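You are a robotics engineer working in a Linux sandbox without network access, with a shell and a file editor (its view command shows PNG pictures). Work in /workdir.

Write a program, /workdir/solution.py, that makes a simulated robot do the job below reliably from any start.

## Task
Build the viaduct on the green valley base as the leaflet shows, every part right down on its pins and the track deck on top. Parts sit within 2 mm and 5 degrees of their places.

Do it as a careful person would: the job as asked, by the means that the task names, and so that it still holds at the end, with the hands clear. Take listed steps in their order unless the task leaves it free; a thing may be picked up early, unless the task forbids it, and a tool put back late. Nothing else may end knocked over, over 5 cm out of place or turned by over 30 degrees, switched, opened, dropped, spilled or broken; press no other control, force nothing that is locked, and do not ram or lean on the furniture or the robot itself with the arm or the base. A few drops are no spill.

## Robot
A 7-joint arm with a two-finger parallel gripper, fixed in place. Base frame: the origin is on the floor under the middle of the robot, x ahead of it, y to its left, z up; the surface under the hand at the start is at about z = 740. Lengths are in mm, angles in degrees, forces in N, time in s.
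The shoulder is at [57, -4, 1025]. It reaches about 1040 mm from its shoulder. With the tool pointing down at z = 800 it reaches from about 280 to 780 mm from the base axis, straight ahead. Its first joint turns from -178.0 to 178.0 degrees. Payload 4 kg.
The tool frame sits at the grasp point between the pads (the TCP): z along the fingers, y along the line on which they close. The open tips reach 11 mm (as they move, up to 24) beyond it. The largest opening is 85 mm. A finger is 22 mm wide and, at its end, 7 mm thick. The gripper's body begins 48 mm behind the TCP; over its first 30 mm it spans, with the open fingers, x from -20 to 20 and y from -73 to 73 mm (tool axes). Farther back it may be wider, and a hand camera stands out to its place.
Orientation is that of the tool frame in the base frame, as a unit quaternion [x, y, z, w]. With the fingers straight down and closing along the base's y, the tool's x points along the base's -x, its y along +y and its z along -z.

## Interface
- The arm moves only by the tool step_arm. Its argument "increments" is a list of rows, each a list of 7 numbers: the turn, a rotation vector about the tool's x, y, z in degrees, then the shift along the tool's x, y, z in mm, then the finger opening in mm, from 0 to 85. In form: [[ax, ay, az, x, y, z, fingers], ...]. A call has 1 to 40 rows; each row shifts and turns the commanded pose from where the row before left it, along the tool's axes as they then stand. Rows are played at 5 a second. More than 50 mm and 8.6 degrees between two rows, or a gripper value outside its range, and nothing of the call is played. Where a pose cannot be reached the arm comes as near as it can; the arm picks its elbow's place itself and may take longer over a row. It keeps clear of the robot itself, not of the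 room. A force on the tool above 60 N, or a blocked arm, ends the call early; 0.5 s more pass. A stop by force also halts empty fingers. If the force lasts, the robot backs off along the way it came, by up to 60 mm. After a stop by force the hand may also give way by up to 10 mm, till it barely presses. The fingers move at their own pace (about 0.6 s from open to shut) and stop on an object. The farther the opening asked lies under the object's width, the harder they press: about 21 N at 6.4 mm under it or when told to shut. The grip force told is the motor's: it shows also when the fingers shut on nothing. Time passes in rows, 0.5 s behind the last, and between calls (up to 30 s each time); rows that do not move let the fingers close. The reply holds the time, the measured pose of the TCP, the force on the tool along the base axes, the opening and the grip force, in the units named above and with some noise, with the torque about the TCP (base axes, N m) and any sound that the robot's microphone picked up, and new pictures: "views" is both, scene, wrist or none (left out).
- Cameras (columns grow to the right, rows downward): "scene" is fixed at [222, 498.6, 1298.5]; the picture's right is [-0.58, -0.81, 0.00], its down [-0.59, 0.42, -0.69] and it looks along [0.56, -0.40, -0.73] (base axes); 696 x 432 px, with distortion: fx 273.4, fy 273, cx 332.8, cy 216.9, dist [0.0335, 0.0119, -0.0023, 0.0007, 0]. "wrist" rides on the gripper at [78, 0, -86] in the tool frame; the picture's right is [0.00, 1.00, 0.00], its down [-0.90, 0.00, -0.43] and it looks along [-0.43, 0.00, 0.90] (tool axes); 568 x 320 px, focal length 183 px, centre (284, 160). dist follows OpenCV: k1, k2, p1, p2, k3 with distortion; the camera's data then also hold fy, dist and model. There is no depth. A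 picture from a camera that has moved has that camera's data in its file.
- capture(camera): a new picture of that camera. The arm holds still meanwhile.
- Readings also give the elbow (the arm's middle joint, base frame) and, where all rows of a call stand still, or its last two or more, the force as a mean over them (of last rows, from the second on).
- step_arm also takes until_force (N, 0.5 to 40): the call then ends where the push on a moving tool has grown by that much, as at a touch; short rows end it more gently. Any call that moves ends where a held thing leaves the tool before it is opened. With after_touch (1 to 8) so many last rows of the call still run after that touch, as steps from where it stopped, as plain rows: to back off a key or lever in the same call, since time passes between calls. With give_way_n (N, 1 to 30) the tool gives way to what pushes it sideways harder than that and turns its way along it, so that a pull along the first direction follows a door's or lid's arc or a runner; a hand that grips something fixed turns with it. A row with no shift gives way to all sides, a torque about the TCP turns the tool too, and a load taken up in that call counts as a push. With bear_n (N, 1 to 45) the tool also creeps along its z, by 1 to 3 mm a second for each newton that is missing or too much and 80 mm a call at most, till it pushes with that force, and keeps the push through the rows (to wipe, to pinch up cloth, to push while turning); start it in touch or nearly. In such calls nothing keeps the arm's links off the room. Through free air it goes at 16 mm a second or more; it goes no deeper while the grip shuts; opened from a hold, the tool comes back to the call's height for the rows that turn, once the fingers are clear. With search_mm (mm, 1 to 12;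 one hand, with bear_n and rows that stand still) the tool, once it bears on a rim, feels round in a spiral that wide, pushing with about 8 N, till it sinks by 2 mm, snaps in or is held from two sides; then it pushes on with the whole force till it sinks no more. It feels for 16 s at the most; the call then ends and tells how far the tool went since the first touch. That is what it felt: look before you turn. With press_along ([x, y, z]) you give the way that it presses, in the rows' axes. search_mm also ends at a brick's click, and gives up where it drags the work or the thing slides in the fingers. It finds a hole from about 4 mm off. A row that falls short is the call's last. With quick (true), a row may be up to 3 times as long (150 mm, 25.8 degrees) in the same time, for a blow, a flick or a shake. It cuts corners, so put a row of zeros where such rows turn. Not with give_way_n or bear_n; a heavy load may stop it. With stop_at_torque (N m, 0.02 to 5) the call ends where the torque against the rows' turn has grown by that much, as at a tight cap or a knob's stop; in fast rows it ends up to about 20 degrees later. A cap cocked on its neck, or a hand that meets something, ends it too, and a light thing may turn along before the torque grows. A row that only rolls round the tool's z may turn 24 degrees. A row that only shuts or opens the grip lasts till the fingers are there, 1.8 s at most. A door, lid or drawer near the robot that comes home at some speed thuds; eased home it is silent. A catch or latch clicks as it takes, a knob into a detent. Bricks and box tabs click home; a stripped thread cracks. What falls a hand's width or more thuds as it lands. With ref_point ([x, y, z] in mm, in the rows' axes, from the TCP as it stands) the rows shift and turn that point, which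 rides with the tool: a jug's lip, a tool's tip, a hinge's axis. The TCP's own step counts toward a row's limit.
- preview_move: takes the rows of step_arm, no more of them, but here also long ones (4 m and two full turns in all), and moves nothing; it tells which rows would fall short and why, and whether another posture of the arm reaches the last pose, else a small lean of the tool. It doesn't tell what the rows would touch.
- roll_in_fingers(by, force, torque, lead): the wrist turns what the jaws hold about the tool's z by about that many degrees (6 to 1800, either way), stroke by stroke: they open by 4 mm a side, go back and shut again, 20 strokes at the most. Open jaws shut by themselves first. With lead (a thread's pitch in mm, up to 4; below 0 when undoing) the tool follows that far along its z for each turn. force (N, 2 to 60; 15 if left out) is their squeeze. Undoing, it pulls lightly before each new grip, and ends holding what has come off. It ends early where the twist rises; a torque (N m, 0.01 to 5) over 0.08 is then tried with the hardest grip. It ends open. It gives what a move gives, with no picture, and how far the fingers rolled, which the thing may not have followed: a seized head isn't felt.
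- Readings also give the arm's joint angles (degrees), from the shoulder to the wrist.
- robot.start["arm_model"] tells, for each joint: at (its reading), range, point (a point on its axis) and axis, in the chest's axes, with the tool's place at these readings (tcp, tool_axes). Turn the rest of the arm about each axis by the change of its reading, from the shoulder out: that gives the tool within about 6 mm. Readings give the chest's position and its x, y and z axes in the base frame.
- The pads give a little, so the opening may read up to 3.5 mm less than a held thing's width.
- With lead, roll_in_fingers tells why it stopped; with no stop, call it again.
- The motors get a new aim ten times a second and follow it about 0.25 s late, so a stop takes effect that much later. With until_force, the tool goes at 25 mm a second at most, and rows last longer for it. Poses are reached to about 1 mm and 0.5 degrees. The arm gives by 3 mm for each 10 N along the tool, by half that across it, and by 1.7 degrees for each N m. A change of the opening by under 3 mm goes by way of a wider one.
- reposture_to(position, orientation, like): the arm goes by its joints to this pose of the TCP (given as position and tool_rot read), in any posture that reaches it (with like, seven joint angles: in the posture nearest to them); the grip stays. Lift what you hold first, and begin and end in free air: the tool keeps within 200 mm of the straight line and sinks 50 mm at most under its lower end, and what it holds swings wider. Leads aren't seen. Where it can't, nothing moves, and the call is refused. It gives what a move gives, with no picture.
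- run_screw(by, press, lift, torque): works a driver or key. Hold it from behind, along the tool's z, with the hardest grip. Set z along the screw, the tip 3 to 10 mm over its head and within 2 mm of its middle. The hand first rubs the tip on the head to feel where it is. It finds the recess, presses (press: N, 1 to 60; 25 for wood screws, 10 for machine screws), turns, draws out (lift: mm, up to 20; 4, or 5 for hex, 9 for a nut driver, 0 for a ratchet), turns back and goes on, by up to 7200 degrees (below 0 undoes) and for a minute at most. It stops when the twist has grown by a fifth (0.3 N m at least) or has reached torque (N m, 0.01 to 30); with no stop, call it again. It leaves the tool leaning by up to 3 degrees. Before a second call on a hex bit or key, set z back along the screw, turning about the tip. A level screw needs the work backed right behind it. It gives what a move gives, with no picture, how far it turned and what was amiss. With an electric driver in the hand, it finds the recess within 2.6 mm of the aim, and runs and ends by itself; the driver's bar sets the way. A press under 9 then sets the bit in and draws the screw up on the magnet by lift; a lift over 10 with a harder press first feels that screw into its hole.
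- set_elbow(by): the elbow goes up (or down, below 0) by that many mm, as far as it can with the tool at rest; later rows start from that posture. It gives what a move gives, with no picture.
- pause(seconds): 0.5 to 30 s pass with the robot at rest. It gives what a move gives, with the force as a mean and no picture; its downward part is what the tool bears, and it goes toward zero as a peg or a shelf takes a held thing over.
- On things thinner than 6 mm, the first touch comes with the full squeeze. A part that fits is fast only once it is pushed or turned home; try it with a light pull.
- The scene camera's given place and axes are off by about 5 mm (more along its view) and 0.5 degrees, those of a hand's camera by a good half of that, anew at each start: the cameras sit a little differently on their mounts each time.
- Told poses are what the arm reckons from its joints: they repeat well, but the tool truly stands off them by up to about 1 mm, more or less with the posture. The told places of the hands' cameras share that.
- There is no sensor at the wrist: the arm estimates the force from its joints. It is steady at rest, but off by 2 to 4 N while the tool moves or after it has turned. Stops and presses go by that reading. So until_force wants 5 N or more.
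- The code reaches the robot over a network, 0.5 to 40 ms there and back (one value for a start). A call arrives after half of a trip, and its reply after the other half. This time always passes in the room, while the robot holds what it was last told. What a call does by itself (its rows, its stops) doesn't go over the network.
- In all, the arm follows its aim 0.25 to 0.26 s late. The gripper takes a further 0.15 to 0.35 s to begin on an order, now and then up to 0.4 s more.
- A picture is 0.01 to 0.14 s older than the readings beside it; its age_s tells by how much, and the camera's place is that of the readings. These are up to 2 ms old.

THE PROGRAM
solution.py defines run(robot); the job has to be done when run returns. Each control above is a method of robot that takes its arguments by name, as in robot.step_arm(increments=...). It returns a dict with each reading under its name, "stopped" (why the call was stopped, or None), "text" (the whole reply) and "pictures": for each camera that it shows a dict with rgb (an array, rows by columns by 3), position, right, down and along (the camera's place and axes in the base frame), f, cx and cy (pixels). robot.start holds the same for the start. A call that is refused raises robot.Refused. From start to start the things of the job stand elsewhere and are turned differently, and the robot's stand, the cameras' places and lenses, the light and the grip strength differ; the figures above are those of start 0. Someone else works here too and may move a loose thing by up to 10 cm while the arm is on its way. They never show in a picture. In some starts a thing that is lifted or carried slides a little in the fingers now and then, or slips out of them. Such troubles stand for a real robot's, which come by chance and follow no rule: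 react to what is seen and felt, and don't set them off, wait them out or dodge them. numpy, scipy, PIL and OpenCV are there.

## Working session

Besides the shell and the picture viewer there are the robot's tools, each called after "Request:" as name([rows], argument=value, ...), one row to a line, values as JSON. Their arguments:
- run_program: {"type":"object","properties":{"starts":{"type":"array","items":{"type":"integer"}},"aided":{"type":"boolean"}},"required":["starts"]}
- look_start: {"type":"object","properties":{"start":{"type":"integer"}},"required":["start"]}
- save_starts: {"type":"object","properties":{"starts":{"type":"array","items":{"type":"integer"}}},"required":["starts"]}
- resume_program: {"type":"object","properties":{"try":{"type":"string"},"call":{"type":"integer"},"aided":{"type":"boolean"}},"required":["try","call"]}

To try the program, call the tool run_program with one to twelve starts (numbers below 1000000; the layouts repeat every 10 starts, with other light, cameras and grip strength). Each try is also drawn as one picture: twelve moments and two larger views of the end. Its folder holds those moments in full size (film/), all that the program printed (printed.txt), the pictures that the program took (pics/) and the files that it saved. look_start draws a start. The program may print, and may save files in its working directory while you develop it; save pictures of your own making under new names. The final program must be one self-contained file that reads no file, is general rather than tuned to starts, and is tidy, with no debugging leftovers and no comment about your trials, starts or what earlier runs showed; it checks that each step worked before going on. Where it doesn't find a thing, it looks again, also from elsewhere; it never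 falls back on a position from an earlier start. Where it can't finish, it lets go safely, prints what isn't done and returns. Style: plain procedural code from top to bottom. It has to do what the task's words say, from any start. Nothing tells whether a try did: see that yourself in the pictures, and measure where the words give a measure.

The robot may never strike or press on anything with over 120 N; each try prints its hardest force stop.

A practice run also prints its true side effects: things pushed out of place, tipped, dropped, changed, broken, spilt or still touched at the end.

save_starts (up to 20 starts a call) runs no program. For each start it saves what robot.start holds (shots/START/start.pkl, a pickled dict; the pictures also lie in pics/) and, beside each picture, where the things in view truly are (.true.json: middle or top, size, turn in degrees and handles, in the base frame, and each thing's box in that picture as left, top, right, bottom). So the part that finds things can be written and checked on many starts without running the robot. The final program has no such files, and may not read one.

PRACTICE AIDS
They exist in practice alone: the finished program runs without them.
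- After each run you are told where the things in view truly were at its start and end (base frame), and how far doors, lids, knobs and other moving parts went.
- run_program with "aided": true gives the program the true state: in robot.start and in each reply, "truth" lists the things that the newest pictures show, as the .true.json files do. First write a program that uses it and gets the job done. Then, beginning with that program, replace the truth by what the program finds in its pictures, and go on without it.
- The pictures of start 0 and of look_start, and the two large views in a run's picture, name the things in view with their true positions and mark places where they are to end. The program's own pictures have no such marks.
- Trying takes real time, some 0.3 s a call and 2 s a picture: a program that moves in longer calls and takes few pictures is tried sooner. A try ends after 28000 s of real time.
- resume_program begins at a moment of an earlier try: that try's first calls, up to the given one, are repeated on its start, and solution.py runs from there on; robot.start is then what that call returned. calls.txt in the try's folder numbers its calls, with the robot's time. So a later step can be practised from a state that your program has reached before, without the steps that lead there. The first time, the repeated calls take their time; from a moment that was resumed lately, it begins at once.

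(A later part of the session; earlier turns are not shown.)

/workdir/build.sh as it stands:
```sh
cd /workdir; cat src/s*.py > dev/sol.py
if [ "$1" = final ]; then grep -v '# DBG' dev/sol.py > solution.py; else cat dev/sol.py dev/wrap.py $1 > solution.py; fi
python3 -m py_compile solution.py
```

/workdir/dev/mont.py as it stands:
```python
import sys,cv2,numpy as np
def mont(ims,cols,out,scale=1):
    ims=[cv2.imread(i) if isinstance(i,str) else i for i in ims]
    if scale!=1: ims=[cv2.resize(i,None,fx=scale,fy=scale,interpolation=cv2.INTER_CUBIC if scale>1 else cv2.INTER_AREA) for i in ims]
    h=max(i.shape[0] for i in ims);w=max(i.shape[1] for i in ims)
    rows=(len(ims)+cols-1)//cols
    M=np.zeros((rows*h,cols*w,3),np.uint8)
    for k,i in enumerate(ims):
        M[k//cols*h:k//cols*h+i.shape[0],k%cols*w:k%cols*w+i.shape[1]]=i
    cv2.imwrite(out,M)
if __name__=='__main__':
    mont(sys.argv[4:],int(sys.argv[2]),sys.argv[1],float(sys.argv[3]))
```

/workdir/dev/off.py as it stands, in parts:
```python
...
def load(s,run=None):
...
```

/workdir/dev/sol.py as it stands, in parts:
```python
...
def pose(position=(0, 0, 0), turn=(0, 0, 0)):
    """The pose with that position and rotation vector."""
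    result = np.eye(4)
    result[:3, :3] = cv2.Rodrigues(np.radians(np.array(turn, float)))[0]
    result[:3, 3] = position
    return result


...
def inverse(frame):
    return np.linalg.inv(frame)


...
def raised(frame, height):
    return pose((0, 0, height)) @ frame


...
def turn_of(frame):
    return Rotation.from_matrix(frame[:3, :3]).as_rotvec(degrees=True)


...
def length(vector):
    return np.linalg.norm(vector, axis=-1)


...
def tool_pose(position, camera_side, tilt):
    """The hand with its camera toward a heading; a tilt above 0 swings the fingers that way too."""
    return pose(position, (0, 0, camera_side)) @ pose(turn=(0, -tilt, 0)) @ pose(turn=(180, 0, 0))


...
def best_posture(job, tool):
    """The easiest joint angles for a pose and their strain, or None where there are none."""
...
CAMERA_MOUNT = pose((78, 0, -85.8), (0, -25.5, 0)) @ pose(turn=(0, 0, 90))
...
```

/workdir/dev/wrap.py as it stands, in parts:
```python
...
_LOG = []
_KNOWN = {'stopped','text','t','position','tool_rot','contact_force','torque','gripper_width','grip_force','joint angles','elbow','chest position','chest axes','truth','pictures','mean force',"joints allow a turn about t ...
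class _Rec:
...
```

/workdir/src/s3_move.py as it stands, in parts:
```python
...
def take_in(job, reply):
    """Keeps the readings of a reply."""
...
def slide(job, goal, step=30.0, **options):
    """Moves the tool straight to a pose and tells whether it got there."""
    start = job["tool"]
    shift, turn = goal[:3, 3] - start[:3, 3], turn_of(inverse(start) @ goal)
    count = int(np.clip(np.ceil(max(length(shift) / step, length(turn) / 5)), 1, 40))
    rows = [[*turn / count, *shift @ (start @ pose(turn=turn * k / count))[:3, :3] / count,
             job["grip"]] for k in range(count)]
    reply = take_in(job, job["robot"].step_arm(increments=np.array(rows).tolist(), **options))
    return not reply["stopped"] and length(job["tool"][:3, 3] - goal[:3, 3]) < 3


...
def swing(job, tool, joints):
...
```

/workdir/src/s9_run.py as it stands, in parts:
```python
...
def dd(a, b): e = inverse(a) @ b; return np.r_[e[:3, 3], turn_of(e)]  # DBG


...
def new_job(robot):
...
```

```bash
cd /workdir; cat > dev/pr.sh <<'EOF'
cat /workdir/runs/$1/printed.txt | grep -v '^ *$' | sed 's/np.float64//g; s/array//g; s/  */ /g; s/\[ /[/g; s/ \]/]/g; s/\b0\././g'
EOF
bash dev/pr.sh 009_start1 | grep -v -e look -e grip | cut -c1-110
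```

```text
# 2 REFUSED reposture_to it found no way there; nothing moved
# 3 REFUSED reposture_to it found no way there; nothing moved
[34] stock [] 739.01 [-.44 -.69 -1.84 -.03 .32 -.] [720.58 41.36 739.01 -. -. -90.05]
[34] STEP ('abutment', -190, 60, 180) True ('abutment', ([617.24, 160.11, 768.51]), (.4))
[47] in hand [2.51 .2 .01 . . -.29] .62 35.62
[47] in hand [.04 .08 -5.72 -. 3.09 .] .69 34.61
[53] in hand [2.32 -.42 -. . -. 1.66] .84 33.01
[53] in hand [2.88 -.04 .17 . -.53 .] .82 35.87
[53] seat [.37 .17 -.32 . . .06] .71 83.07
# 58 step_arm 145.2 stopped in row 7: the force on the tool changed by as much as was asked; the commanded pos
[58] lowered (0, 0) .52 [1.69 -.18 .53 -.08 -.25 -.13] [-2.2, 1.6, 1.7] [.2, -.41, .13]
[59] in hand [2.53 -.18 -.01 . -. .48] .74 35.62
[59] in hand [2.37 -.03 -1.38 -. -.62 .] .79 35.53
[63] seat [.1 -.06 -.37 . . .02] .75 161.38
[63] check [.58 .06 .51 . . -1.08] .86 37.38
[63] STEP ('abutment', 190, 60, 0) True ('abutment', ([606.3 , -173.06, 768.51]), (.3))
[76] in hand [1.02 -.48 -. . -. .34] .63 33.8
[76] in hand [-7.35 1.52 -6.85 . 2.95 -.] .73 33.08
[82] in hand [1.19 -.26 -.01 . . .09] .69 33.79
[82] in hand [.56 -.24 -1.81 . -.54 .] .79 33.56
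[82] seat [-.16 -.08 .01 . . .02] .9 88.29
# 87 step_arm 181.5 stopped in row 6: the force on the tool changed by as much as was asked; the commanded pos
[87] lowered (0, 0) 7.39 [.44 .21 7.39 .08 -.03 .21] [-.8, .7, -.4] [-.26, .3, -.07]
# 92 step_arm 186.7 stopped in row 7: the force on the tool changed by as much as was asked; the commanded pos
[92] lowered (1, 0) -.11 [1.12 -.64 -.11 -.16 -.11 .21] [.6, -.5, .2] [.21, .33, .16]
[93] in hand [1.17 -.14 -. -. . -.12] .7 33.79
[93] in hand [.52 -.1 -1.97 -. -.63 -.] .77 33.55
[97] seat [-.41 -.07 -.11 . . .06] .76 168.23
[97] check [.15 -.04 .3 . . .36] .81 37.21
[97] STEP ('footing', -90, 36, 0) True ('footing', ([587.83, 34.43, 746.01]), (2.4))
[110] in hand [-.13 -1.76 -. -. . -.3] .75 39.61
[110] in hand [-.22 -.94 -1.38 .21 -. .] .8 39.08
[115] in hand [-.18 -1.81 .01 . . .13] .8 39.62
[115] in hand [-.18 -1.25 -1.06 -.07 . .] .83 39.24
[115] seat [.28 .34 -.71 . . .15] .68 371.34
# 120 step_arm 221.0 stopped in row 6: the force on the tool changed by as much as was asked; the commanded po
[120] lowered (0, 0) .42 [-.05 -1.35 .42 -.11 -.11 .04] [2.1, -.6, 2.0] [.26, -.2, -.07]
[121] in hand [-.17 -1.78 -.01 -. . -.03] .9 39.61
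[121] in hand [-.19 -1.29 -.68 .33 -. -.] .92 39.29
[125] seat [.28 .16 -.73 . . .12] .69 418.81
[125] check [-.07 -.06 .98 . . -.12] .92 37.06
[125] STEP ('footing', 0, 12, 0) True ('footing', ([459.38, 357.39, 746.01]), (1.4))
[140] in hand [-.13 -1.55 -. . -. .19] .73 37.32
[140] in hand [-.15 -.17 -1.89 .96 . -.] .79 36.47
[146] in hand [-.17 -1.42 -.01 -. -. .26] .77 37.31
[146] in hand [-.2 -.74 -1.19 -.05 -. -.] .81 36.9
[146] seat [-.27 .06 -.18 . . .11] .72 351.08
[151] lowered (0, 0) .07 [.29 -1.4 .07 -.14 -.12 .09] [.6, .9, 6.7] [.05, .24, .03]
[152] in hand [-.13 -1.47 -.01 . -. .24] .89 37.31
[152] in hand [-.11 -.8 -.81 .55 . .] .91 36.88
[156] seat [-.08 .18 -.56 . . .11] .74 517.62
[156] check [-.04 -.03 .67 . . .1] .91 34.88
[156] STEP ('footing', 90, 24, 0) True ('footing', ([400.24, 249.67, 746.01]), (3.1))
[169] in hand [.11 1.45 -. -. -. -.3] .81 36.98
[169] in hand [.21 .29 -1.8 -.65 -. .] .86 36.26
[174] in hand [.12 1.48 .01 -. . -.23] .8 36.98
[174] in hand [.2 1.02 -.92 .25 -. .] .83 36.72
[174] seat [-.04 -.27 -.29 . . .08] .74 452.16
# 179 step_arm 295.2 stopped in row 6: the force on the tool changed by as much as was asked; the commanded po
[179] lowered (0, 0) .3 [-.12 1.36 .3 .22 -.11 -.15] [1.3, 1.2, 1.2] [-.16, .08, .13]
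[180] in hand [.12 1.47 -.01 -. -. -.21] .89 36.98
[180] in hand [.18 1.07 -.59 -.22 -. .] .9 36.73
[184] seat [.09 .06 -.51 . . .08] .73 488.23
[184] check [.11 .12 1.01 . . -.21] .93 36.22
[184] STEP ('short pier', -90, 50, 0) True ('short pier', ([703.19, -210.06, 758.01]), (.9))
[200] in hand [1.15 .19 -. . . .24] .4 34.16
[200] in hand [-1.19 .62 -2.79 . 3.74 -.] .42 35.53
[207] in hand [-3.03 .32 -. . . -1.45] .67 32.5
[207] in hand [-1.54 .26 -1.23 -. -1.2 .] .78 32.04
[207] seat [-.31 -.09 -.13 . . -.04] .73 201.01
# 212 step_arm 335.8 stopped in row 6: the force on the tool changed by as much as was asked; the commanded po
[212] lowered (0, 0) 8.23 [-.72 .2 8.23 -.08 .08 .1] [1.3, .5, -.4] [-.21, .17, .06]
# 217 step_arm 340.5 stopped in row 5: the force on the tool changed by as much as was asked; the commanded po
[217] lowered (1, 0) 8.03 [1.02 .07 8.04 .16 .17 .1] [-.3, -1.3, 1.1] [.26, .05, .09]
# 222 step_arm 345.1 stopped in row 5: the force on the tool changed by as much as was asked; the commanded po
[222] lowered (-1, 0) 7.93 [-1.68 .87 7.94 .16 .17 .02] [.1, .8, .6] [-.01, .03, -.31]
# 227 step_arm 349.7 stopped in row 6: the force on the tool changed by as much as was asked; the commanded po
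[227] lowered (0, 1) 7.93 [-.69 1.55 7.95 -.01 .33 .1] [.7, .7, 1.0] [.07, .26, .0]
# 232 step_arm 354.3 stopped in row 6: the force on the tool changed by as much as was asked; the commanded po
[232] lowered (0, -1) 8.03 [-.45 -.73 8.02 . -.16 -.06] [-.3, 1.0, .7] [-.26, -.02, .01]
# 237 step_arm 359.0 stopped in row 6: the force on the tool changed by as much as was asked; the commanded po
[237] lowered (2, 0) 8.03 [1.95 .58 8.02 . -.16 -.22] [1.4, -.4, .8] [-.14, -.01, -.16]
[242] lowered (-2, 0) .23 [-2.72 -.38 .24 .08 .08 -.06] [-1.9, 1.5, 6.3] [-.26, .18, -.05]
[243] in hand [-3.08 .26 -.01 . -. -1.19] .68 32.5
[243] in hand [-1.36 .24 -1.42 -. -1.25 -.] .83 32.0
[247] seat [-.15 -.26 -.26 . . -.02] .77 280.08
[247] check [-.12 .27 .29 . . 1.58] .86 32.07
[247] STEP ('tall pier', 0, 26, 0) True ('tall pier', ([567.2 , -234.85, 770.01]), (.6))
[263] in hand [3.46 -.24 . . -. -2.46] .6 42.33
[263] in hand [.73 -.13 -2.84 . -.62 -.] .82 40.26
[270] in hand [3.35 -.18 .01 . . -.46] .73 41.23
[270] in hand [1.47 -.18 -1.71 -. -.06 .] .86 40.56
[270] seat [-.15 .01 -.91 . . .03] .8 216.91
# 275 step_arm 399.2 stopped in row 5: the force on the tool changed by as much as was asked; the commanded po
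[275] lowered (0, 0) 8.82 [-.04 -.74 8.82 -.3 .36 -.09] [-1.6, .8, .5] [-.32, -.17, -.07]
# 280 step_arm 403.8 stopped in row 6: the force on the tool changed by as much as was asked; the commanded po
[280] lowered (1, 0) 9.12 [.54 -.1 9.12 .2 .19 -.05] [-.5, .8, .9] [-.25, -.07, -.02]
# 285 step_arm 408.3 stopped in row 5: the force on the tool changed by as much as was asked; the commanded po
[285] lowered (-1, 0) 8.92 [-.21 -.56 8.92 -.13 -.3 -.1] [-2.0, .1, .6] [.04, -.24, .13]
# 290 step_arm 412.8 stopped in row 5: the force on the tool changed by as much as was asked; the commanded po
[290] lowered (0, 1) 8.92 [.39 -.06 8.92 -.13 -.3 -.1] [-.3, .1, .4] [.05, -.07, -.1]
# 295 step_arm 417.5 stopped in row 6: the force on the tool changed by as much as was asked; the commanded po
[295] lowered (0, -1) 9.22 [-.35 -1.45 9.22 -.21 .28 -.1] [.0, .1, -.8] [-.01, -.17, -.15]
# 300 step_arm 422.6 stopped in row 7: the force on the tool changed by as much as was asked; the commanded po
[300] lowered (2, 0) .82 [3.31 .08 .82 -. -.05 .46] [-.1, .5, .0] [.15, .14, .05]
[301] in hand [3.25 -.16 -.01 -.01 . -2.37] .67 42.31
[301] in hand [.96 -.16 -2.38 . -.31 -.] .83 40.36
[305] seat [-.03 .04 -.44 . . .04] .79 301.12
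[305] check [.16 -.36 -.13 . . 1.45] .82 36.3
[305] STEP ('medium pier', 90, 38, 0) True ('medium pier', ([540.77, -110.98, 764.01]), (.4))
[318] in hand [. -2.76 . -.01 -. -.61] .76 30.7
[318] in hand [-.07 -1.84 -1.83 -.37 . -.] .8 30.32
[322] in hand [-.1 -3.01 -.01 . . -.65] .75 30.68
[322] in hand [-.1 1.85 -3.79 1.92 . .] .77 27.5
[322] seat [-.14 .05 -.39 . . .05] .69 562.83
# 327 step_arm 468.9 stopped in row 6: the force on the tool changed by as much as was asked; the commanded po
[327] lowered (0, 0) .17 [.63 -.82 .17 .02 -.34 .15] [-.4, 1.0, 1.2] [-.01, -.02, -.04]
[328] in hand [-.13 -2.89 -.02 -. . -.72] .79 30.69
[328] in hand [-.25 -2.14 -1.51 -.37 . .] .83 30.39
[332] seat [-.19 .22 -.61 . . .09] .72 565.42
[332] check [-.27 .91 -.8 . . .3] .79 31.06
[332] STEP ('cap', -90, 88, 0) True ('cap', ([558.5 , 101.75, 745.01]), (.5))
[342] in hand [1.65 -.19 -. -. -. -.34] .77 34.5
[342] in hand [-.03 -.18 -2.22 . .7 .] .83 32.97
[347] in hand [1.71 -.14 . . -. -.27] .79 35.29
[347] in hand [.55 -.15 -1.59 -. .17 -.] .8 33.13
[347] seat [-.42 -.15 -.34 . . .21] .78 271.99
# 352 step_arm 502.4 stopped in row 6: the force on the tool changed by as much as was asked; the commanded po
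[352] lowered (0, 0) 7.94 [-.28 .38 7.95 .08 -.15 -.26] [1.2, .4, .7] [-.03, .14, .0]
# 357 step_arm 507.7 stopped in row 6: the force on the tool changed by as much as was asked; the commanded po
[357] lowered (1, 0) .04 [1.34 -.43 .04 .24 .02 .23] [-1.0, -.8, .7] [.13, .03, .0]
[358] in hand [1.65 -.15 -. -. -. -.13] .81 35.28
[358] in hand [.34 -.15 -1.8 -. .39 -.] .85 33.13
[362] seat [-.52 .01 -.31 . . .2] .78 274.94
[362] check [-.43 -.06 .06 . . .31] .91 34.16
[362] STEP ('cap', 0, 88, 0) True ('cap', ([622.99, -102.24, 745.01]), (.6))
[376] in hand [3.42 -.25 . . . -.16] .63 35.45
[376] in hand [1.14 -.19 -2.81 . .75 .] .73 34.41
[381] in hand [3.16 -.26 -. . . .42] .77 33.78
[381] in hand [2.59 -.24 -.99 -. -1.34 .] .8 35.21
[381] seat [-.29 -.01 -.07 . . -.01] .69 274.11
# 386 step_arm 542.7 stopped in row 6: the force on the tool changed by as much as was asked; the commanded po
[386] lowered (0, 0) 7.77 [-.08 .3 7.77 .08 .01 .32] [-.6, -.1, 1.8] [-.01, -.31, -.05]
[391] lowered (1, 0) -.13 [1.55 -.05 -.13 .49 -.07 -.16] [-1.6, .2, 5.9] [-.01, .1, .09]
[392] in hand [3.34 -.26 -. . . .01] .74 35.44
[392] in hand [3.87 -.27 .51 -. -2.1 -.] .78 34.07
[396] seat [-.49 -.16 .18 . . .03] .76 335.2
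[396] check [.04 .44 .22 . . -.43] .93 35.11
[396] STEP ('cap', 90, 88, 0) True ('cap', ([542.3 , 408.6 , 745.01]), (1.1))
[410] in hand [.18 2.66 . -. -. .13] .84 29.06
[410] in hand [.16 2.29 -.81 -.25 . -.] .86 28.83
[416] in hand [.17 2.6 . . -. .29] .88 29.06
[416] in hand [.15 2.33 -.86 .29 -. .] .9 28.88
[416] seat [. .16 -.47 . . .06] .76 548.22
[421] lowered (0, 0) .27 [-.42 .63 .3 .24 -.12 .28] [-1.2, .1, 6.2] [.05, .01, .13]
[422] in hand [.18 2.6 -.01 . . .24] .88 29.06
[422] in hand [.16 2.38 -.79 .36 -. .] .9 28.91
[426] seat [-.01 .34 -.22 . . .07] .75 558.47
[426] check [.15 -.5 .23 . . .22] .91 30.99
[426] STEP ('girder', -135, 100, 0) True ('girder', ([377.98, -197.63, 747.01]), (.5))
[436] in hand [1.53 -.24 . -. -. .12] .71 95.86
[436] in hand [1.03 -.18 -1.31 -. .27 -.] .74 98.04
[440] in hand [1.5 -.15 -. . . .09] .78 97.12
[440] in hand [1.08 -.14 -1.03 . .33 -.] .8 98.18
[440] seat [-.73 -.16 -.41 . . .21] .82 204.37
# 445 step_arm 630.3 stopped in row 6: the force on the tool changed by as much as was asked; the commanded po
[445] lowered (0, 0) -.09 [.97 -.23 -.09 -.08 .09 .09] [-.6, -2.7, 1.0] [.15, .12, .15]
[446] in hand [1.5 -.14 . -. . .07] .77 97.13
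[446] in hand [1.14 -.14 -.82 . .35 .] .79 98.3
[450] seat [-.76 -.07 -.33 . . .14] .82 329.74
[450] check [.33 .12 1.55 . . .19] .82 101.15
[450] STEP ('girder', -45, 100, 0) True ('girder', ([403.02, -63.46, 747.01]), (.7))
[463] in hand [1.51 -.15 -. -. . -.] .7 99.79
[463] in hand [.86 -.14 -1.61 -. .37 -.] .74 97.92
[468] in hand [1.3 -.1 . -. . .04] .71 98.67
[468] in hand [1.02 -.11 -.96 . -.07 -.] .75 96.56
[468] seat [-.34 -.04 -.77 . . .01] .76 249.25
[473] lowered (0, 0) -.12 [.8 -.08 -.12 -. -.07 .16] [-2.4, -1.3, 5.1] [.07, -.09, -.1]
[474] in hand [1.29 -.11 -. . . .03] .74 99.72
[474] in hand [.85 -.15 -.57 -. 1.29 .] .77 101.36
[478] seat [-.66 .22 -.44 . . .03] .77 429.71
[478] check [1.09 .25 1.27 . . .11] .77 102.76
[478] STEP ('girder', 45, 100, 0) True ('girder', ([364.38, 148.04, 747.01]), (.8))
[491] in hand [2.08 -.1 . . -. -.17] .74 99.02
[491] in hand [1.57 -.24 -1.41 -. .22 .] .78 98.27
[496] in hand [2.05 -.09 .01 . . -.2] .7 99.02
[496] in hand [1.48 -.23 -1.65 . .38 -.] .74 99.55
[496] seat [-.55 -.16 -.9 . . .01] .73 221.23
[501] lowered (0, 0) .12 [.79 .18 .12 .08 -.04 .33] [-3.5, -2.5, 5.0] [.31, -.22, .21]
[502] in hand [2.07 -.11 -. -. -. -.08] .76 99.02
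[502] in hand [1.53 -.17 -.48 . 1.42 -.] .8 99.12
[506] seat [-.86 .16 -.23 . . .02] .73 416.63
[506] check [-.24 .26 .22 . . .51] .79 103.02
[506] STEP ('girder', 135, 100, 0) True ('girder', ([645.09, 275. , 747.01]), (5.3))
[519] in hand [1.86 -.13 -. . . -.4] .76 101.87
[519] in hand [1.93 -.24 .34 -. 1.19 .] .77 103.83
[527] in hand [-1.1 -.22 -.01 -. -. .3] .7 98.82
[527] in hand [2.42 -.08 -1.35 -. -4.97 -.] .74 107.98
[527] seat [-.06 .2 -.61 . . -.22] .82 96.84
# 532 step_arm 782.0 stopped in row 6: the force on the tool changed by as much as was asked; the commanded po
[532] lowered (0, 0) 5.3 [-.45 .39 5.32 .02 -.03 -.2] [1.0, 1.2, 1.0] [.0, .25, -.22]
# 537 step_arm 786.6 stopped in row 6: the force on the tool changed by as much as was asked; the commanded po
[537] lowered (1, 0) 5.2 [.13 .31 5.3 -.01 -.21 -.13] [-.4, -1.6, -.3] [.04, -.16, .07]
[542] lowered (-1, 0) .2 [-1.55 -.05 .4 .07 -.44 -.1] [-1.1, 1.2, 6.9] [-.2, .22, -.09]
[543] in hand [1.91 -.1 -.01 . . .01] .75 103.47
[543] in hand [1.86 -.09 .44 -. -.45 -.] .76 104.04
[547] seat [-.55 .26 .42 . . -.07] .8 240.63
[547] check [.46 .2 -.26 . . -.26] .86 96.17
[547] STEP ('deck', 0, 109, 0) True ('deck', ([492.75, 41.75, 747.51]), (.7))
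[562] in hand [-.06 -.24 -. . . -.1] .74 125.0
[562] in hand [-.05 -.36 -.84 -. .31 -.] .73 130.0
[568] in hand [.2 -.14 -. -. -. -.13] .74 121.67
[568] in hand [.01 -.29 -.47 -. -.11 .] .72 126.67
[568] seat [3.48 -.08 -.02 . . .05] .86 67.4
# 573 step_arm 843.8 stopped in row 6: the force on the tool changed by as much as was asked; the commanded po
[573] lowered (0, 0) 6.42 [.22 .18 6.47 -.04 -.98 .35] [-1.0, .2, .3] [-.35, -.22, .22]
# 578 step_arm 848.5 stopped in row 5: the force on the tool changed by as much as was asked; the commanded po
[578] lowered (1, 0) 6.52 [1.6 .51 6.56 .07 -.73 .04] [.8, -.2, 1.1] [-.39, -.01, .15]
# 582 step_arm 852.4 stopped in row 6: the force on the tool changed by as much as was asked; the commanded po
[582] lowered (-1, 0) 6.32 [-.38 .83 6.35 -.1 -.57 .02] [.4, -1.0, 1.1] [-.27, .22, .01]
# 587 step_arm 857.0 stopped in row 6: the force on the tool changed by as much as was asked; the commanded po
[587] lowered (0, 1) 6.12 [-.22 1.17 6.14 -.01 -.49 .03] [-.2, .1, .1] [-.34, .25, .14]
# 590 step_arm 860.2 stopped in row 6: the force on the tool changed by as much as was asked; the commanded po
[590] lowered (0, -1) 6.32 [.38 -.43 6.34 -.01 -.49 .03] [.0, 1.6, 1.7] [-.43, .01, .0]
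# 593 step_arm 863.5 stopped in row 6: the force on the tool changed by as much as was asked; the commanded po
[593] lowered (2, 0) 6.22 [2.48 .05 6.24 .15 -.48 -.03] [-.5, -.7, 1.3] [.19, -.12, .18]
# 598 step_arm 868.3 stopped in row 6: the force on the tool changed by as much as was asked; the commanded po
[598] lowered (-2, 0) 2.82 [-2.64 .69 2.79 .22 .57 .13] [.0, -.5, .8] [.35, .07, .14]
# 603 step_arm 872.7 stopped in row 5: the force on the tool changed by as much as was asked; the commanded po
[603] lowered (0, 2) 10.02 [-.27 2.23 10. -.08 .41 -.14] [.5, -.8, 1.2] [.42, -.1, .26]
# 608 step_arm 877.3 stopped in row 6: the force on the tool changed by as much as was asked; the commanded po
[608] lowered (0, -2) 8.42 [-.1 -2.01 8.41 .23 .08 -.03] [-.2, -.1, 1.1] [.33, -.04, -.14]
failed ('deck', 0, 109, 0)
real 1025 cpu 90 pics 95
```

View /workdir/runs/009_start0/film.png

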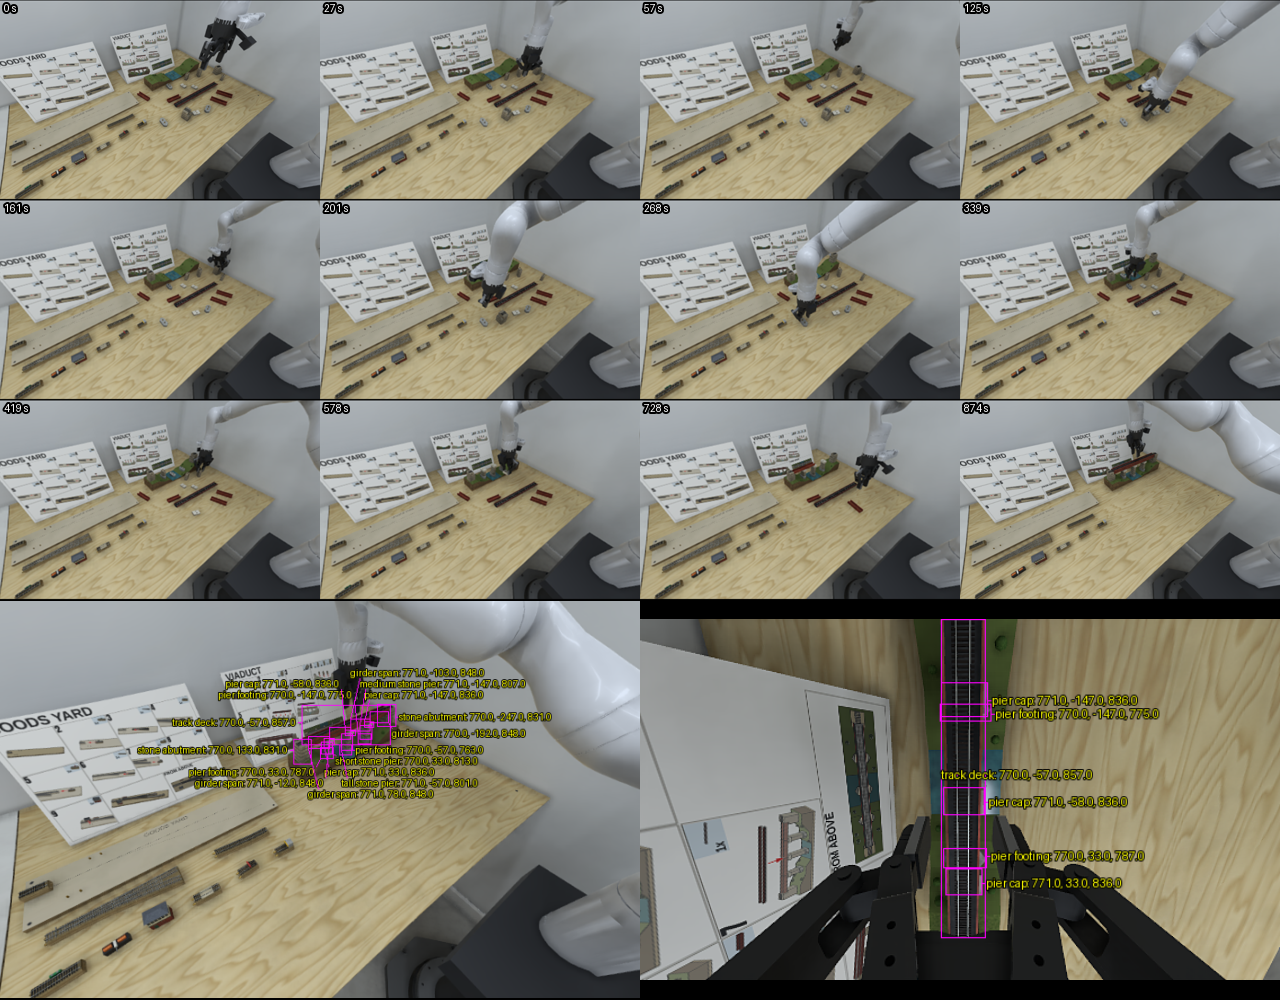

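```bash
cd /workdir/dev; cat > t10.py <<'EOF'
from off import *
for r in ('009_start0','009_start1','009_start4','007_start3','008_start16'):
    log=pickle.load(open(f'../runs/{r}/log.pkl','rb'));job={};E=[]
    for n,k,o in log:
        if isinstance(o,dict) and 'wrist' in (o.get('pictures') or {}):
            take_in(job,o);p=o['pictures']['wrist'];ax=np.stack([p[n] for n in ("right", "down", "along")], 1);told=pose(p["position"], Rotation.from_matrix(ax).as_rotvec(degrees=True))
            E.append(dd(job['tool'],told@inverse(CAMERA_MOUNT)))
    print(r,np.mean(E,0),np.std(E,0),p['f'],p['cx'],p['cy'],p['rgb'].shape)
print({k:v for k,v in p.items() if k!='rgb'},o['position'],o['tool_rot'])
EOF
python3 t10.py; bash pr.sh 009_start4 | grep -v '^#' | tail -16 | cut -c1-100;  bash pr.sh 009_start0 | grep -e lowered -e STEP -e search -e park| cut -c1-60 | sed 's/STEP (//; s/lowered//' | awk '{printf "%s; ", $0}' | cut -c1-3500
```

```text
009_start0 [ 0.16  0.03  0.07  0.02  0.03 -0.04] [0.4  0.39 0.19 0.05 0.05 0.04] 182.9 284.0 160.0 (320, 568, 3)
009_start1 [-1.52  0.16 -0.72 -0.    0.05 -0.07] [0.38 0.41 0.2  0.09 0.08 0.04] 182.9 284.0 160.0 (320, 568, 3)
009_start4 [-1.52 -0.2  -0.67  0.04  0.02 -0.04] [0.53 0.46 0.2  0.08 0.07 0.05] 182.9 284.0 160.0 (320, 568, 3)
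007_start3 [-1.48 -0.06 -0.69 -0.01  0.01  0.05] [0.3  0.35 0.19 0.04 0.05 0.03] 182.9 284.0 160.0 (320, 568, 3)
008_start16 [-1.93 -0.13 -0.89  0.03 -0.03 -0.02] [0.39 0.44 0.26 0.07 0.07 0.04] 182.9 284.0 160.0 (320, 568, 3)
{'position': array([405.1,  74. , 991.4]), 'right': array([ 0.36, -0.93,  0.  ]), 'down': array([-0.81, -0.31,  0.51]), 'along': array([-0.47, -0.18, -0.86]), 'f': 182.9, 'cx': 284.0, 'cy': 160.0, 'age_s': 0.027} [327.6, 43.5, 911.7] [0.983, 0.18, -0.042, 0.009]
[464] in hand [.19 -.11 -. -. . -.41] .61 101.26
[464] in hand [-.64 -.12 -2.52 -. .33 -.] .61 107.24
[469] in hand [.29 -.01 . . . -.09] .6 99.05
[469] in hand [.06 -.05 -.9 -. -.51 .] .63 101.44
[469] seat [-.1 .46 -.27 . . .04] .72 199.18
[474] lowered (0, 0) 12.47 [-.41 -.22 12.47 -.08 -.4 .03] [.8, -1.5, .9] [.15, .12, -.1]
[479] lowered (1, 0) 11.97 [1.18 .31 11.97 . -.16 .03] [-1.0, .3, .7] [.04, .0, -.19]
[484] lowered (-1, 0) 12.47 [-.9 .27 12.47 .32 . .03] [.2, -1.1, .8] [.09, -.11, -.1]
[489] lowered (0, 1) 12.37 [-.74 1.05 12.37 .08 .09 -.05] [-.2, -.1, 1.1] [.02, .0, -.02]
[494] lowered (0, -1) 12.57 [-.44 -.95 12.57 .08 .09 -.05] [-.8, .5, .5] [-.07, -.03, -.09]
[499] lowered (2, 0) 12.17 [1.5 .49 12.17 .16 . -.29] [-.3, -1.0, .9] [.09, -.1, .09]
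[504] lowered (-2, 0) 12.07 [-1.42 .74 12.07 -.16 -.16 -.13] [-.7, -.4, .2] [-.08, -.14, .01]
[509] lowered (0, 2) 12.67 [.01 2.08 12.67 -.08 -.24 -.29] [-1.7, -1.0, 1.1] [.13, -.14, .02]
[514] lowered (0, -2) 11.17 [.5 -1.11 11.17 .16 . -.05] [.8, .5, .6] [-.02, .15, .06]
failed ('girder', -135, 100, 0)
real 831 cpu 83 pics 75
[32] 'abutment', -190, 60, 180) True ('abutment', ([44; [54]  (0, 0) .8 [.23 .87 .8 -.3 -.03 -.19] [-1.8, -.6; [59] 'abutment', 190, 60, 0) False ('abutment', ([608.; [84] parked 1.8; [98] searched 5 [] [('abutment', ([450.88, 162.3 , 769.97]),; [98] 'abutment', 190, 60, 0) True ('abutment', ([450.8; [120]  (0, 0) -.37 [.31 -.4 -.38 -. -.06 .41] [-.8, -; [125] 'footing', -90, 36, 0) True ('footing', ([491.63; [148]  (0, 0) .03 [.41 -.49 .03 . .11 -.08] [.2, -.2,; [153] 'footing', 0, 12, 0) True ('footing', ([418.84, ; [176]  (0, 0) -.14 [.19 .43 -.14 .09 .11 .06] [.2, -2; [181] 'footing', 90, 24, 0) True ('footing', ([691.93,; [204]  (0, 0) .09 [.41 -.63 .1 .22 -. .07] [-.4, -.9,; [209] 'short pier', -90, 50, 0) True ('short pier', ([; [234]  (0, 0) .38 [-.06 .2 .38 .07 -.34 .06] [-1.2, -; [239] 'tall pier', 0, 26, 0) True ('tall pier', ([664.; [263]  (0, 0) .6 [-.35 .09 .61 -.17 .11 .05] [.0, -.7; [268] 'medium pier', 90, 38, 0) True ('medium pier', (; [291]  (0, 0) -.31 [.01 .34 -.31 .02 .13 .16] [-1.7, ; [296] 'cap', -90, 88, 0) True ('cap', ([437.59, 63.9 ,; [318]  (0, 0) -.33 [.03 -.04 -.33 -.08 -.4 .12] [.0, ; [323] 'cap', 0, 88, 0) True ('cap', ([591.36, -92.87, ; [346]  (0, 0) -.37 [-.15 -.2 -.36 -.43 .23 -.21] [-2.; [351] 'cap', 90, 88, 0) True ('cap', ([642.26, -42.21,; [375]  (0, 0) .25 [.45 -.16 .26 .71 -.17 .35] [-2.4, ; [380] 'girder', -135, 100, 0) True ('girder', ([422. ,; [407] searched 5 [] [('girder', ([408.19, -59.65, 748.47]),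 ; [407] 'girder', -135, 100, 0) True ('girder', ([438.48; [429]  (0, 0) .36 [-.14 .6 .36 .1 .02 .24] [-1.7, .0,; [434] 'girder', -45, 100, 0) True ('girder', ([714.15,; [459]  (0, 0) -.65 [.36 -.22 -.65 . -.02 .14] [-1.4, ; [464] 'girder', 45, 100, 0) True ('girder', ([408.19, ; [489]  (0, 0) -.33 [-.08 .3 -.32 .25 -.06 -.17] [-.6,; [494] 'girder', 135, 100, 0) True ('girder', ([589.37,; [518]  (0, 0) .42 [-.04 .45 .36 -.24 -.44 .19] [-.6, ; [523] 'deck', 0, 109, 0) True ('deck', ([535.14, -56.2; [548]  (0, 0) 4.34 [-.04 -.54 4.33 .29 .32 .11] [-.5,; [553]  (1, 0) 6.54 [.91 -.08 6.57 .21 -.42 .18] [-2.1; [558]  (-1, 0) 1.44 [-1.57 -.02 1.44 .13 .16 .17] [.0; [563]  (0, 1) 6.74 [.33 1.4 6.76 .38 -.25 .12] [.6, 1; [568]  (0, -1) 2.94 [-.11 -.66 2.93 .05 .23 .09] [-.8; [573]  (2, 0) 6.64 [2.37 -.3 6.66 -.01 -.33 -.08] [-.; [578]  (-2, 0) -.16 [-2.63 .06 -.18 .3 .48 .03] [-.7,; 
```

```bash
cd /workdir/dev; cat > t11.py <<'EOF'
from off import *
for r in ('009_start0','009_start4'):
    log=pickle.load(open(f'../runs/{r}/log.pkl','rb'));D=[];job={};X=[];Y=[];S=[]
    for (n0,k0,o0),(n,k,o) in zip(log,log[1:]):
        if n=='step_arm' and isinstance(o0,dict):
            R=np.array(k['increments'])[:,:6]
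            if not np.abs(R).max(): D.append(np.subtract(o['position'],o0['position']))
            elif len(R)==1 and length(R[0,3:])<2:
                take_in(job,o0);a=job['tool'];take_in(job,o);S.append(np.r_[R[0,3:],R[0,:3],dd(a,job['tool'])])
        if isinstance(o,dict) and 'wrist' in (o.get('pictures') or {}):
            take_in(job,o);p=o['pictures']['wrist'];ax=np.stack([p[n] for n in ("right", "down", "along")], 1);told=pose(p["position"], Rotation.from_matrix(ax).as_rotvec(degrees=True))
            X.append((job['tool'],told@inverse(CAMERA_MOUNT),o))
    print(r,len(D),np.std(D,0),np.median(np.abs(D),0));S=np.array(S);print('settle',len(S),S[:,:6].std(0),(S[:,6:]-S[:,:6]).std(0))
    m=np.mean([dd(a,b) for a,b,o in X],0);M=pose(m[:3],m[3:])
    for a,b,o in X[16:28]:
        e=b@inverse(M);print(a[:3,3].round(),e[:3,3]-a[:3,3],turn_of(e@inverse(a)),o['chest position'],o['chest axes'][0][1])
print(o['text'][:900]);print(p['right'].tolist())
EOF
python3 t11.py
```

```text
009_start0 167 [0.18 0.18 0.29] [0.1 0.  0.1]
settle 168 [0.47 0.42 0.54 0.2  0.21 0.21] [0.45 0.42 0.54 0.21 0.2  0.21]
[448. 126. 800.] [ 0.63 -0.09 -0.12] [ 0.1   0.1  -0.06] [0.1, 0.1, 1024.9] 0.0
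[771. 130. 890.] [ 0.49 -0.33  0.26] [-0.01 -0.11 -0.  ] [0.1, 0.1, 1024.9] 0.0
[770. 130. 861.] [ 1.02 -0.3  -0.17] [-0.07 -0.   -0.01] [0.1, 0.1, 1024.9] 0.0
[770. 130. 915.] [ 0.7  -0.38 -0.08] [-0.07 -0.    0.02] [0.1, 0.1, 1024.9] 0.0
[ 611. -330.  854.] [ 0.51 -0.52  0.2 ] [-0.05 -0.06  0.03] [0.1, 0.1, 1024.9] 0.0
[ 609. -345.  802.] [ 0.44 -0.14  0.26] [ 0.01  0.03 -0.01] [0.1, 0.1, 1024.9] 0.0
[436. 159. 893.] [ 0.24 -0.34 -0.09] [ 0.07 -0.07  0.05] [0.1, 0.1, 1024.9] 0.0
[369. 250. 893.] [ 0.33 -0.1   0.12] [-0.01 -0.04  0.09] [0.1, 0.1, 1024.9] 0.0
[494. 244. 891.] [ 0.66 -0.17 -0.08] [0.01 0.06 0.  ] [0.1, 0.1, 1024.9] 0.0
[500.  67. 892.] [ 0.58 -0.14  0.07] [ 0.03 -0.06  0.01] [0.1, 0.1, 1024.9] 0.0
[376.  72. 894.] [ 0.16  0.1  -0.08] [-0.03  0.01 -0.03] [0.1, 0.1, 1024.9] 0.0
[439. 157. 859.] [ 0.4   0.08 -0.46] [-0.06 -0.09 -0.  ] [0.1, 0.1, 1024.9] 0.0
009_start4 110 [0.24 0.19 0.24] [0.1 0.  0.1]
settle 195 [0.5  0.47 0.56 0.2  0.21 0.21] [0.47 0.45 0.52 0.2  0.21 0.2 ]
[626. 320. 798.] [ 0.47 -0.19 -0.03] [ 0.05 -0.05  0.05] [-0.1, 0.1, 1024.8] 0.0
[720. 235. 889.] [0.2  0.61 0.24] [0.11 0.07 0.04] [-0.1, 0.1, 1024.8] 0.0
[720. 233. 858.] [0.15 0.53 0.28] [ 0.1   0.08 -0.03] [-0.1, 0.1, 1024.8] 0.0
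[719. 233. 913.] [ 0.09  0.9  -0.06] [ 0.06 -0.01 -0.02] [-0.1, 0.1, 1024.8] 0.0
[ 391. -192.  856.] [ 0.68  0.66 -0.18] [ 0.19  0.   -0.  ] [-0.1, 0.1, 1024.8] 0.0
[ 391. -193.  799.] [0.85 0.82 0.1 ] [ 0.16 -0.01 -0.05] [-0.1, 0.1, 1024.8] 0.0
[ 720. -146.  889.] [0.16 0.63 0.43] [0.08 0.01 0.01] [-0.1, 0.1, 1024.8] 0.0
[ 719. -146.  859.] [0.15 0.47 0.15] [0.14 0.04 0.04] [-0.2, 0.1, 1024.8] 0.0
[ 720. -145.  911.] [0.02 0.78 0.23] [ 0.09 -0.01  0.07] [-0.1, 0.1, 1024.8] 0.0
[592.  79. 856.] [ 0.61  0.56 -0.59] [ 0.08 -0.16 -0.05] [-0.1, 0.1, 1024.8] 0.0
[592.  79. 772.] [ 0.94  0.5  -0.03] [ 0.11 -0.06  0.06] [-0.1, 0.1, 1024.8] 0.0
[720. 134. 838.] [ 0.37  0.2  -0.17] [ 0.02 -0.02  0.05] [-0.1, 0.1, 1024.8] 0.0
t: 262.3
position: [719.8, 134.2, 837.7]
tool_rot: [1.0, -0.003, 0.003, -0.001]
contact_force: [-1.4, -1.4, 0.2]
mean force: [-0.91, -1.53, 0.06]
torque: [0.26, 0.03, -0.12]
gripper_width: 26.0
grip_force: 25.9
joint angles: [12.0, 60.9, 2.0, 44.2, -1.8, 74.6, -10.9]
elbow: [421.0, 70.9, 1228.9]
joints allow a turn about the tool's z of: [180.0, -200.0]
chest position: [-0.1, 0.1, 1024.8]
chest axes: [[1.0, 0.0, 0.0], [0.0, 1.0, 0.0], [0.0, 0.0, 1.0]]
[-1.0, -0.0025, 0.0017]
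```

```bash
cd /workdir/dev; cat > t12.py <<'EOF'
from off import *
log=pickle.load(open(f'../runs/009_start0/log.pkl','rb'));job={};S=[]
for i,((n0,k0,o0),(n,k,o)) in enumerate(zip(log,log[1:]),1):
    if n=='step_arm' and isinstance(o0,dict):
        R=np.array(k['increments'])[:,:6];take_in(job,o0);a=job['tool'];take_in(job,o);g=a
        for r in R: g=g@pose(r[3:],r[:3])
        if len(R)==1 and 0<length(R[0,3:])<2: S.append(np.r_[dd(a,g),dd(a,job['tool'])])
        if 128<i<150: print(i,len(R),dd(a,g),dd(g,job['tool']),np.subtract(o['joint angles'],o0['joint angles']).round(1))
S=np.array(S);print([round(np.polyfit(S[:,k],S[:,6+k],1)[0],2) for k in range(6)],S[:,6:].std(0))
EOF
python3 t12.py | sed 's/  */ /g; s/\b0\././g'
```

```text
129 3 [ .34 -.01 54.96 .11 -.12 -.02] [-.44 .1 -.16 -.23 .01 .02] [ .1 5.1 .1 2.6 . -7.6 .1]
130 1 [ .44 -.1 .16 .23 -.01 -.02] [ .06 .17 .24 .57 -.02 -.09] [-.8 -.1 -.6 .3 -.5 -.6 .7]
131 1 [-.06 -.18 -.24 -.57 .02 .09] [ .07 .27 .24 -.11 .12 .48] [ .8 .1 .7 -.3 .3 .5 -1.1]
132 1 [-.07 -.27 -.24 .11 -.12 -.48] [ .07 .27 .34 -.11 .12 .02] [-.1 . -.1 . .2 -.1 .4]
133 10 [-.13 -.33 29.66 .11 -.12 -.02] [-.18 -.51 -.06 .1 -.46 .02] [-.4 3.2 -.4 .6 -.4 -3.4 .4]
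134 1 [ .18 .51 .06 -.1 .46 -.02] [ .13 -.33 -.06 -.23 .01 .02] [ .5 -.1 .4 .2 .3 -.4 -.4]
135 1 [-.13 .33 .06 .23 -.01 -.02] [ .14 -.23 .04 -.23 .01 .02] [. . . . . .1 . ]
136 2 [ . -. . -. . .] [-.19 .21 . .35 .22 -.46] [-.2 -.1 -.2 .4 . -.6 .4]
137 1 [ . . . . -. -.] [ . .1 -. . -. -. ] [. . . . . . .]
138 2 [ .05 -.03 -12. . -. -. ] [-.49 .22 .5 . -. -. ] [ . -1.3 . -.2 . 1.5 . ]
139 4 [ .29 -.15 -72.83 . -. -. ] [ .71 .16 -.97 . -. -. ] [-.1 -6.9 . -3.4 . 10.3 .1]
140 2 [ .18 -.09 -44.57 . -. -. ] [-.2 .11 .77 -. -.11 . ] [ . -3.5 . -3.1 . 6.6 . ]
142 3 [-.6 -.46 63.66 -. -1.15 .05] [ .23 -.54 -.76 -. -. -.16] [ .1 2.1 -.1 6.7 . -7.8 .1]
143 1 [ . . . . . -.] [-.2 -.1 .9 . -. .11] [ . .1 . .1 . -.1 . ]
144 1 [ .69 .62 17.03 -. .23 -.43] [ .11 -.12 -.33 .11 .12 .08] [-.1 .1 -.1 2.7 .1 -3.1 .4]
145 1 [-.11 .12 .33 -.11 -.12 -.08] [ .21 -.12 -.43 .11 .12 .08] [. . . . . . .]
146 1 [-.22 .12 .43 -.11 -.12 -.08] [ .31 -.22 .87 -.34 -.23 .08] [ .2 .7 .2 -1.2 .1 .9 -.2]
147 1 [-.31 .23 -.87 .34 .23 -.08] [-.79 .07 -.13 .11 . .08] [-.2 -.9 -.2 1.7 -.1 -1.2 .2]
148 7 [ .72 -.03 18.13 -.11 -. -.08] [-.47 .47 -5.03 .11 . .08] [ . .6 . 1.1 . -1.6 .1]
149 1 [-. -. . . -. .] [-. -. . . -. .] [ . . . . . -.1 . ]
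[np.float64(1.51), np.float64(1.29), np.float64(1.47), np.float64(1.33), np.float64(1.32), np.float64(1.41)] [.8 .68 .93 .33 .33 .36]
```

```bash
cd /workdir; cat > dev/x1.py <<'EOF'
def _run(robot):
    job=new_job(robot)
    for P,side,tilt in (((760,100,900),0,15),((700,-50,900),90,15)):
        G=tool_pose(P,side,tilt);swing(job,G,best_posture(job,G)[0])
        for name,gain,still,opt,rot in (('g1',1,0,{},1),('g.6',.6,0,{},1),('g1 still',1,2,{},1),('g.6 still',.6,2,{},1),('g1 uf',1,0,dict(until_force=8),1),('g1 still norot',1,2,{},0),('g0',0,0,{},0)):
            E=[]
            for rep in range(2):
                slide(job,pose((rep*2-1,1-2*rep,26))@G)
                for h in (20,16,12,8,4,0):
                    e=dd(job['tool'],raised(G,h+4 if h<20 else 26));d=job['tool'][:3,:3].T@(0,0,-4 if h<20 else -6)
                    g=1 if h==20 else gain
                    row=[*(e[3:]*g*(rot or h==20)/2),*((e[:3]*g+d)/2),85]
                    take_in(job,robot.step_arm(increments=np.array([row]*2+[[0,0,0,0,0,0,85]]*still).tolist(),**opt))
                    E.append(np.r_[job['tool'][:3,3]-raised(G,h)[:3,3],turn_of(job['tool']@inverse(G))])
            E=np.array(E).reshape(2,6,6);print(name,'first',np.sqrt((E[:,0]**2).mean(0)),'later',np.sqrt((E[:,2:]**2).mean((0,1))))
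EOF
bash build.sh dev/x1.py
```

```text
(no output)
```

Request:
run_program(starts=[0])

```text
start 0: the program ran to its end; ended at 220 s after 198 calls; force stops 0; side effects: none; picture: runs/010_start0/film.png
truly, at the start (base frame, mm): stone abutment middle [608.0, -347.0, 771.0], turned 78.0 degrees; stone abutment middle [449.0, 127.0, 771.0], turned 11.0 degrees; pier footing middle [418.0, -9.0, 751.0], turned -155.0 degrees; short stone pier middle [540.0, -313.0, 763.0], turned -162.0 degrees; pier cap middle [437.0, 64.0, 748.0], turned -19.0 degrees; pier footing middle [491.0, 247.0, 751.0], turned 87.0 degrees; tall stone pier middle [664.0, -215.0, 775.0], turned 65.0 degrees; pier cap middle [642.0, -42.0, 748.0], turned -87.0 degrees; pier footing middle [691.0, 41.0, 751.0], turned 82.0 degrees; medium stone pier middle [688.0, -117.0, 769.0], turned -159.0 degrees; pier cap middle [591.0, -92.0, 748.0], turned 100.0 degrees; girder span middle [713.0, 231.0, 748.0], turned 14.0 degrees; girder span middle [588.0, 90.0, 748.0], turned -96.0 degrees; girder span middle [438.0, -189.0, 748.0], turned 24.0 degrees; girder span middle [421.0, -110.0, 748.0], turned -158.0 degrees; track deck middle [535.0, -56.0, 748.0], turned -91.0 degrees
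truly, at the end (base frame, mm): stone abutment middle [608.0, -347.0, 771.0], turned 78.0 degrees; stone abutment middle [449.0, 127.0, 771.0], turned 11.0 degrees; pier footing middle [418.0, -9.0, 751.0], turned -155.0 degrees; short stone pier middle [540.0, -313.0, 763.0], turned -162.0 degrees; pier cap middle [437.0, 64.0, 748.0], turned -19.0 degrees; pier footing middle [491.0, 247.0, 751.0], turned 87.0 degrees; tall stone pier middle [664.0, -215.0, 775.0], turned 65.0 degrees; pier cap middle [642.0, -42.0, 748.0], turned -87.0 degrees; pier footing middle [691.0, 41.0, 751.0], turned 82.0 degrees; medium stone pier middle [688.0, -117.0, 769.0], turned -159.0 degrees; pier cap middle [591.0, -92.0, 748.0], turned 100.0 degrees; girder span middle [713.0, 231.0, 748.0], turned 14.0 degrees; girder span middle [588.0, 90.0, 748.0], turned -96.0 degrees; girder span middle [438.0, -189.0, 748.0], turned 24.0 degrees; girder span middle [421.0, -110.0, 748.0], turned -158.0 degrees; track deck middle [535.0, -56.0, 748.0], turned -91.0 degrees
```

```bash
cd /workdir; bash dev/pr.sh 010_start0 | cut -c1-200
```

```text
g1 first [.07 .16 .35 .03 .06 .23] later [.21 .18 .23 .03 .06 .24]
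g.6 first [.25 .85 .38 .1 .13 .22] later [.46 .51 .31 .22 .11 .24]
g1 still first [.29 .16 .3 .1 .07 .17] later [.54 .23 .48 .26 .17 .24]
g.6 still first [.32 .36 .21 .23 .13 .14] later [.26 .23 .33 .15 .09 .18]
g1 uf first [.29 .57 1.22 .2 .06 .16] later [.35 .26 .65 .16 .18 .28]
g1 still norot first [.43 .6 .65 .28 .18 .2] later [.46 .36 .32 .36 .17 .19]
g0 first [.43 .55 .86 .14 .06 .3] later [.3 .31 .65 .15 .06 .26]
g1 first [.21 .07 .78 .23 .16 .08] later [.54 .5 .42 .18 .13 .19]
g.6 first [.2 .1 .65 .14 .27 .22] later [.32 .48 .58 .25 .15 .18]
g1 still first [.64 .45 .73 .27 .21 .21] later [.42 .42 .21 .13 .1 .21]
g.6 still first [.41 .28 1.01 .17 .18 .05] later [.42 .4 .39 .22 .2 .17]
g1 uf first [.25 . 1.14 .1 .28 .32] later [.39 .35 .42 .22 .17 .06]
g1 still norot first [.57 .65 .74 .13 .19 .04] later [.21 .62 .32 .13 .18 .02]
g0 first [.29 .35 .71 .2 .09 .05] later [.18 .44 .51 .21 .1 .05]
real 112 cpu 1 pics 1
```

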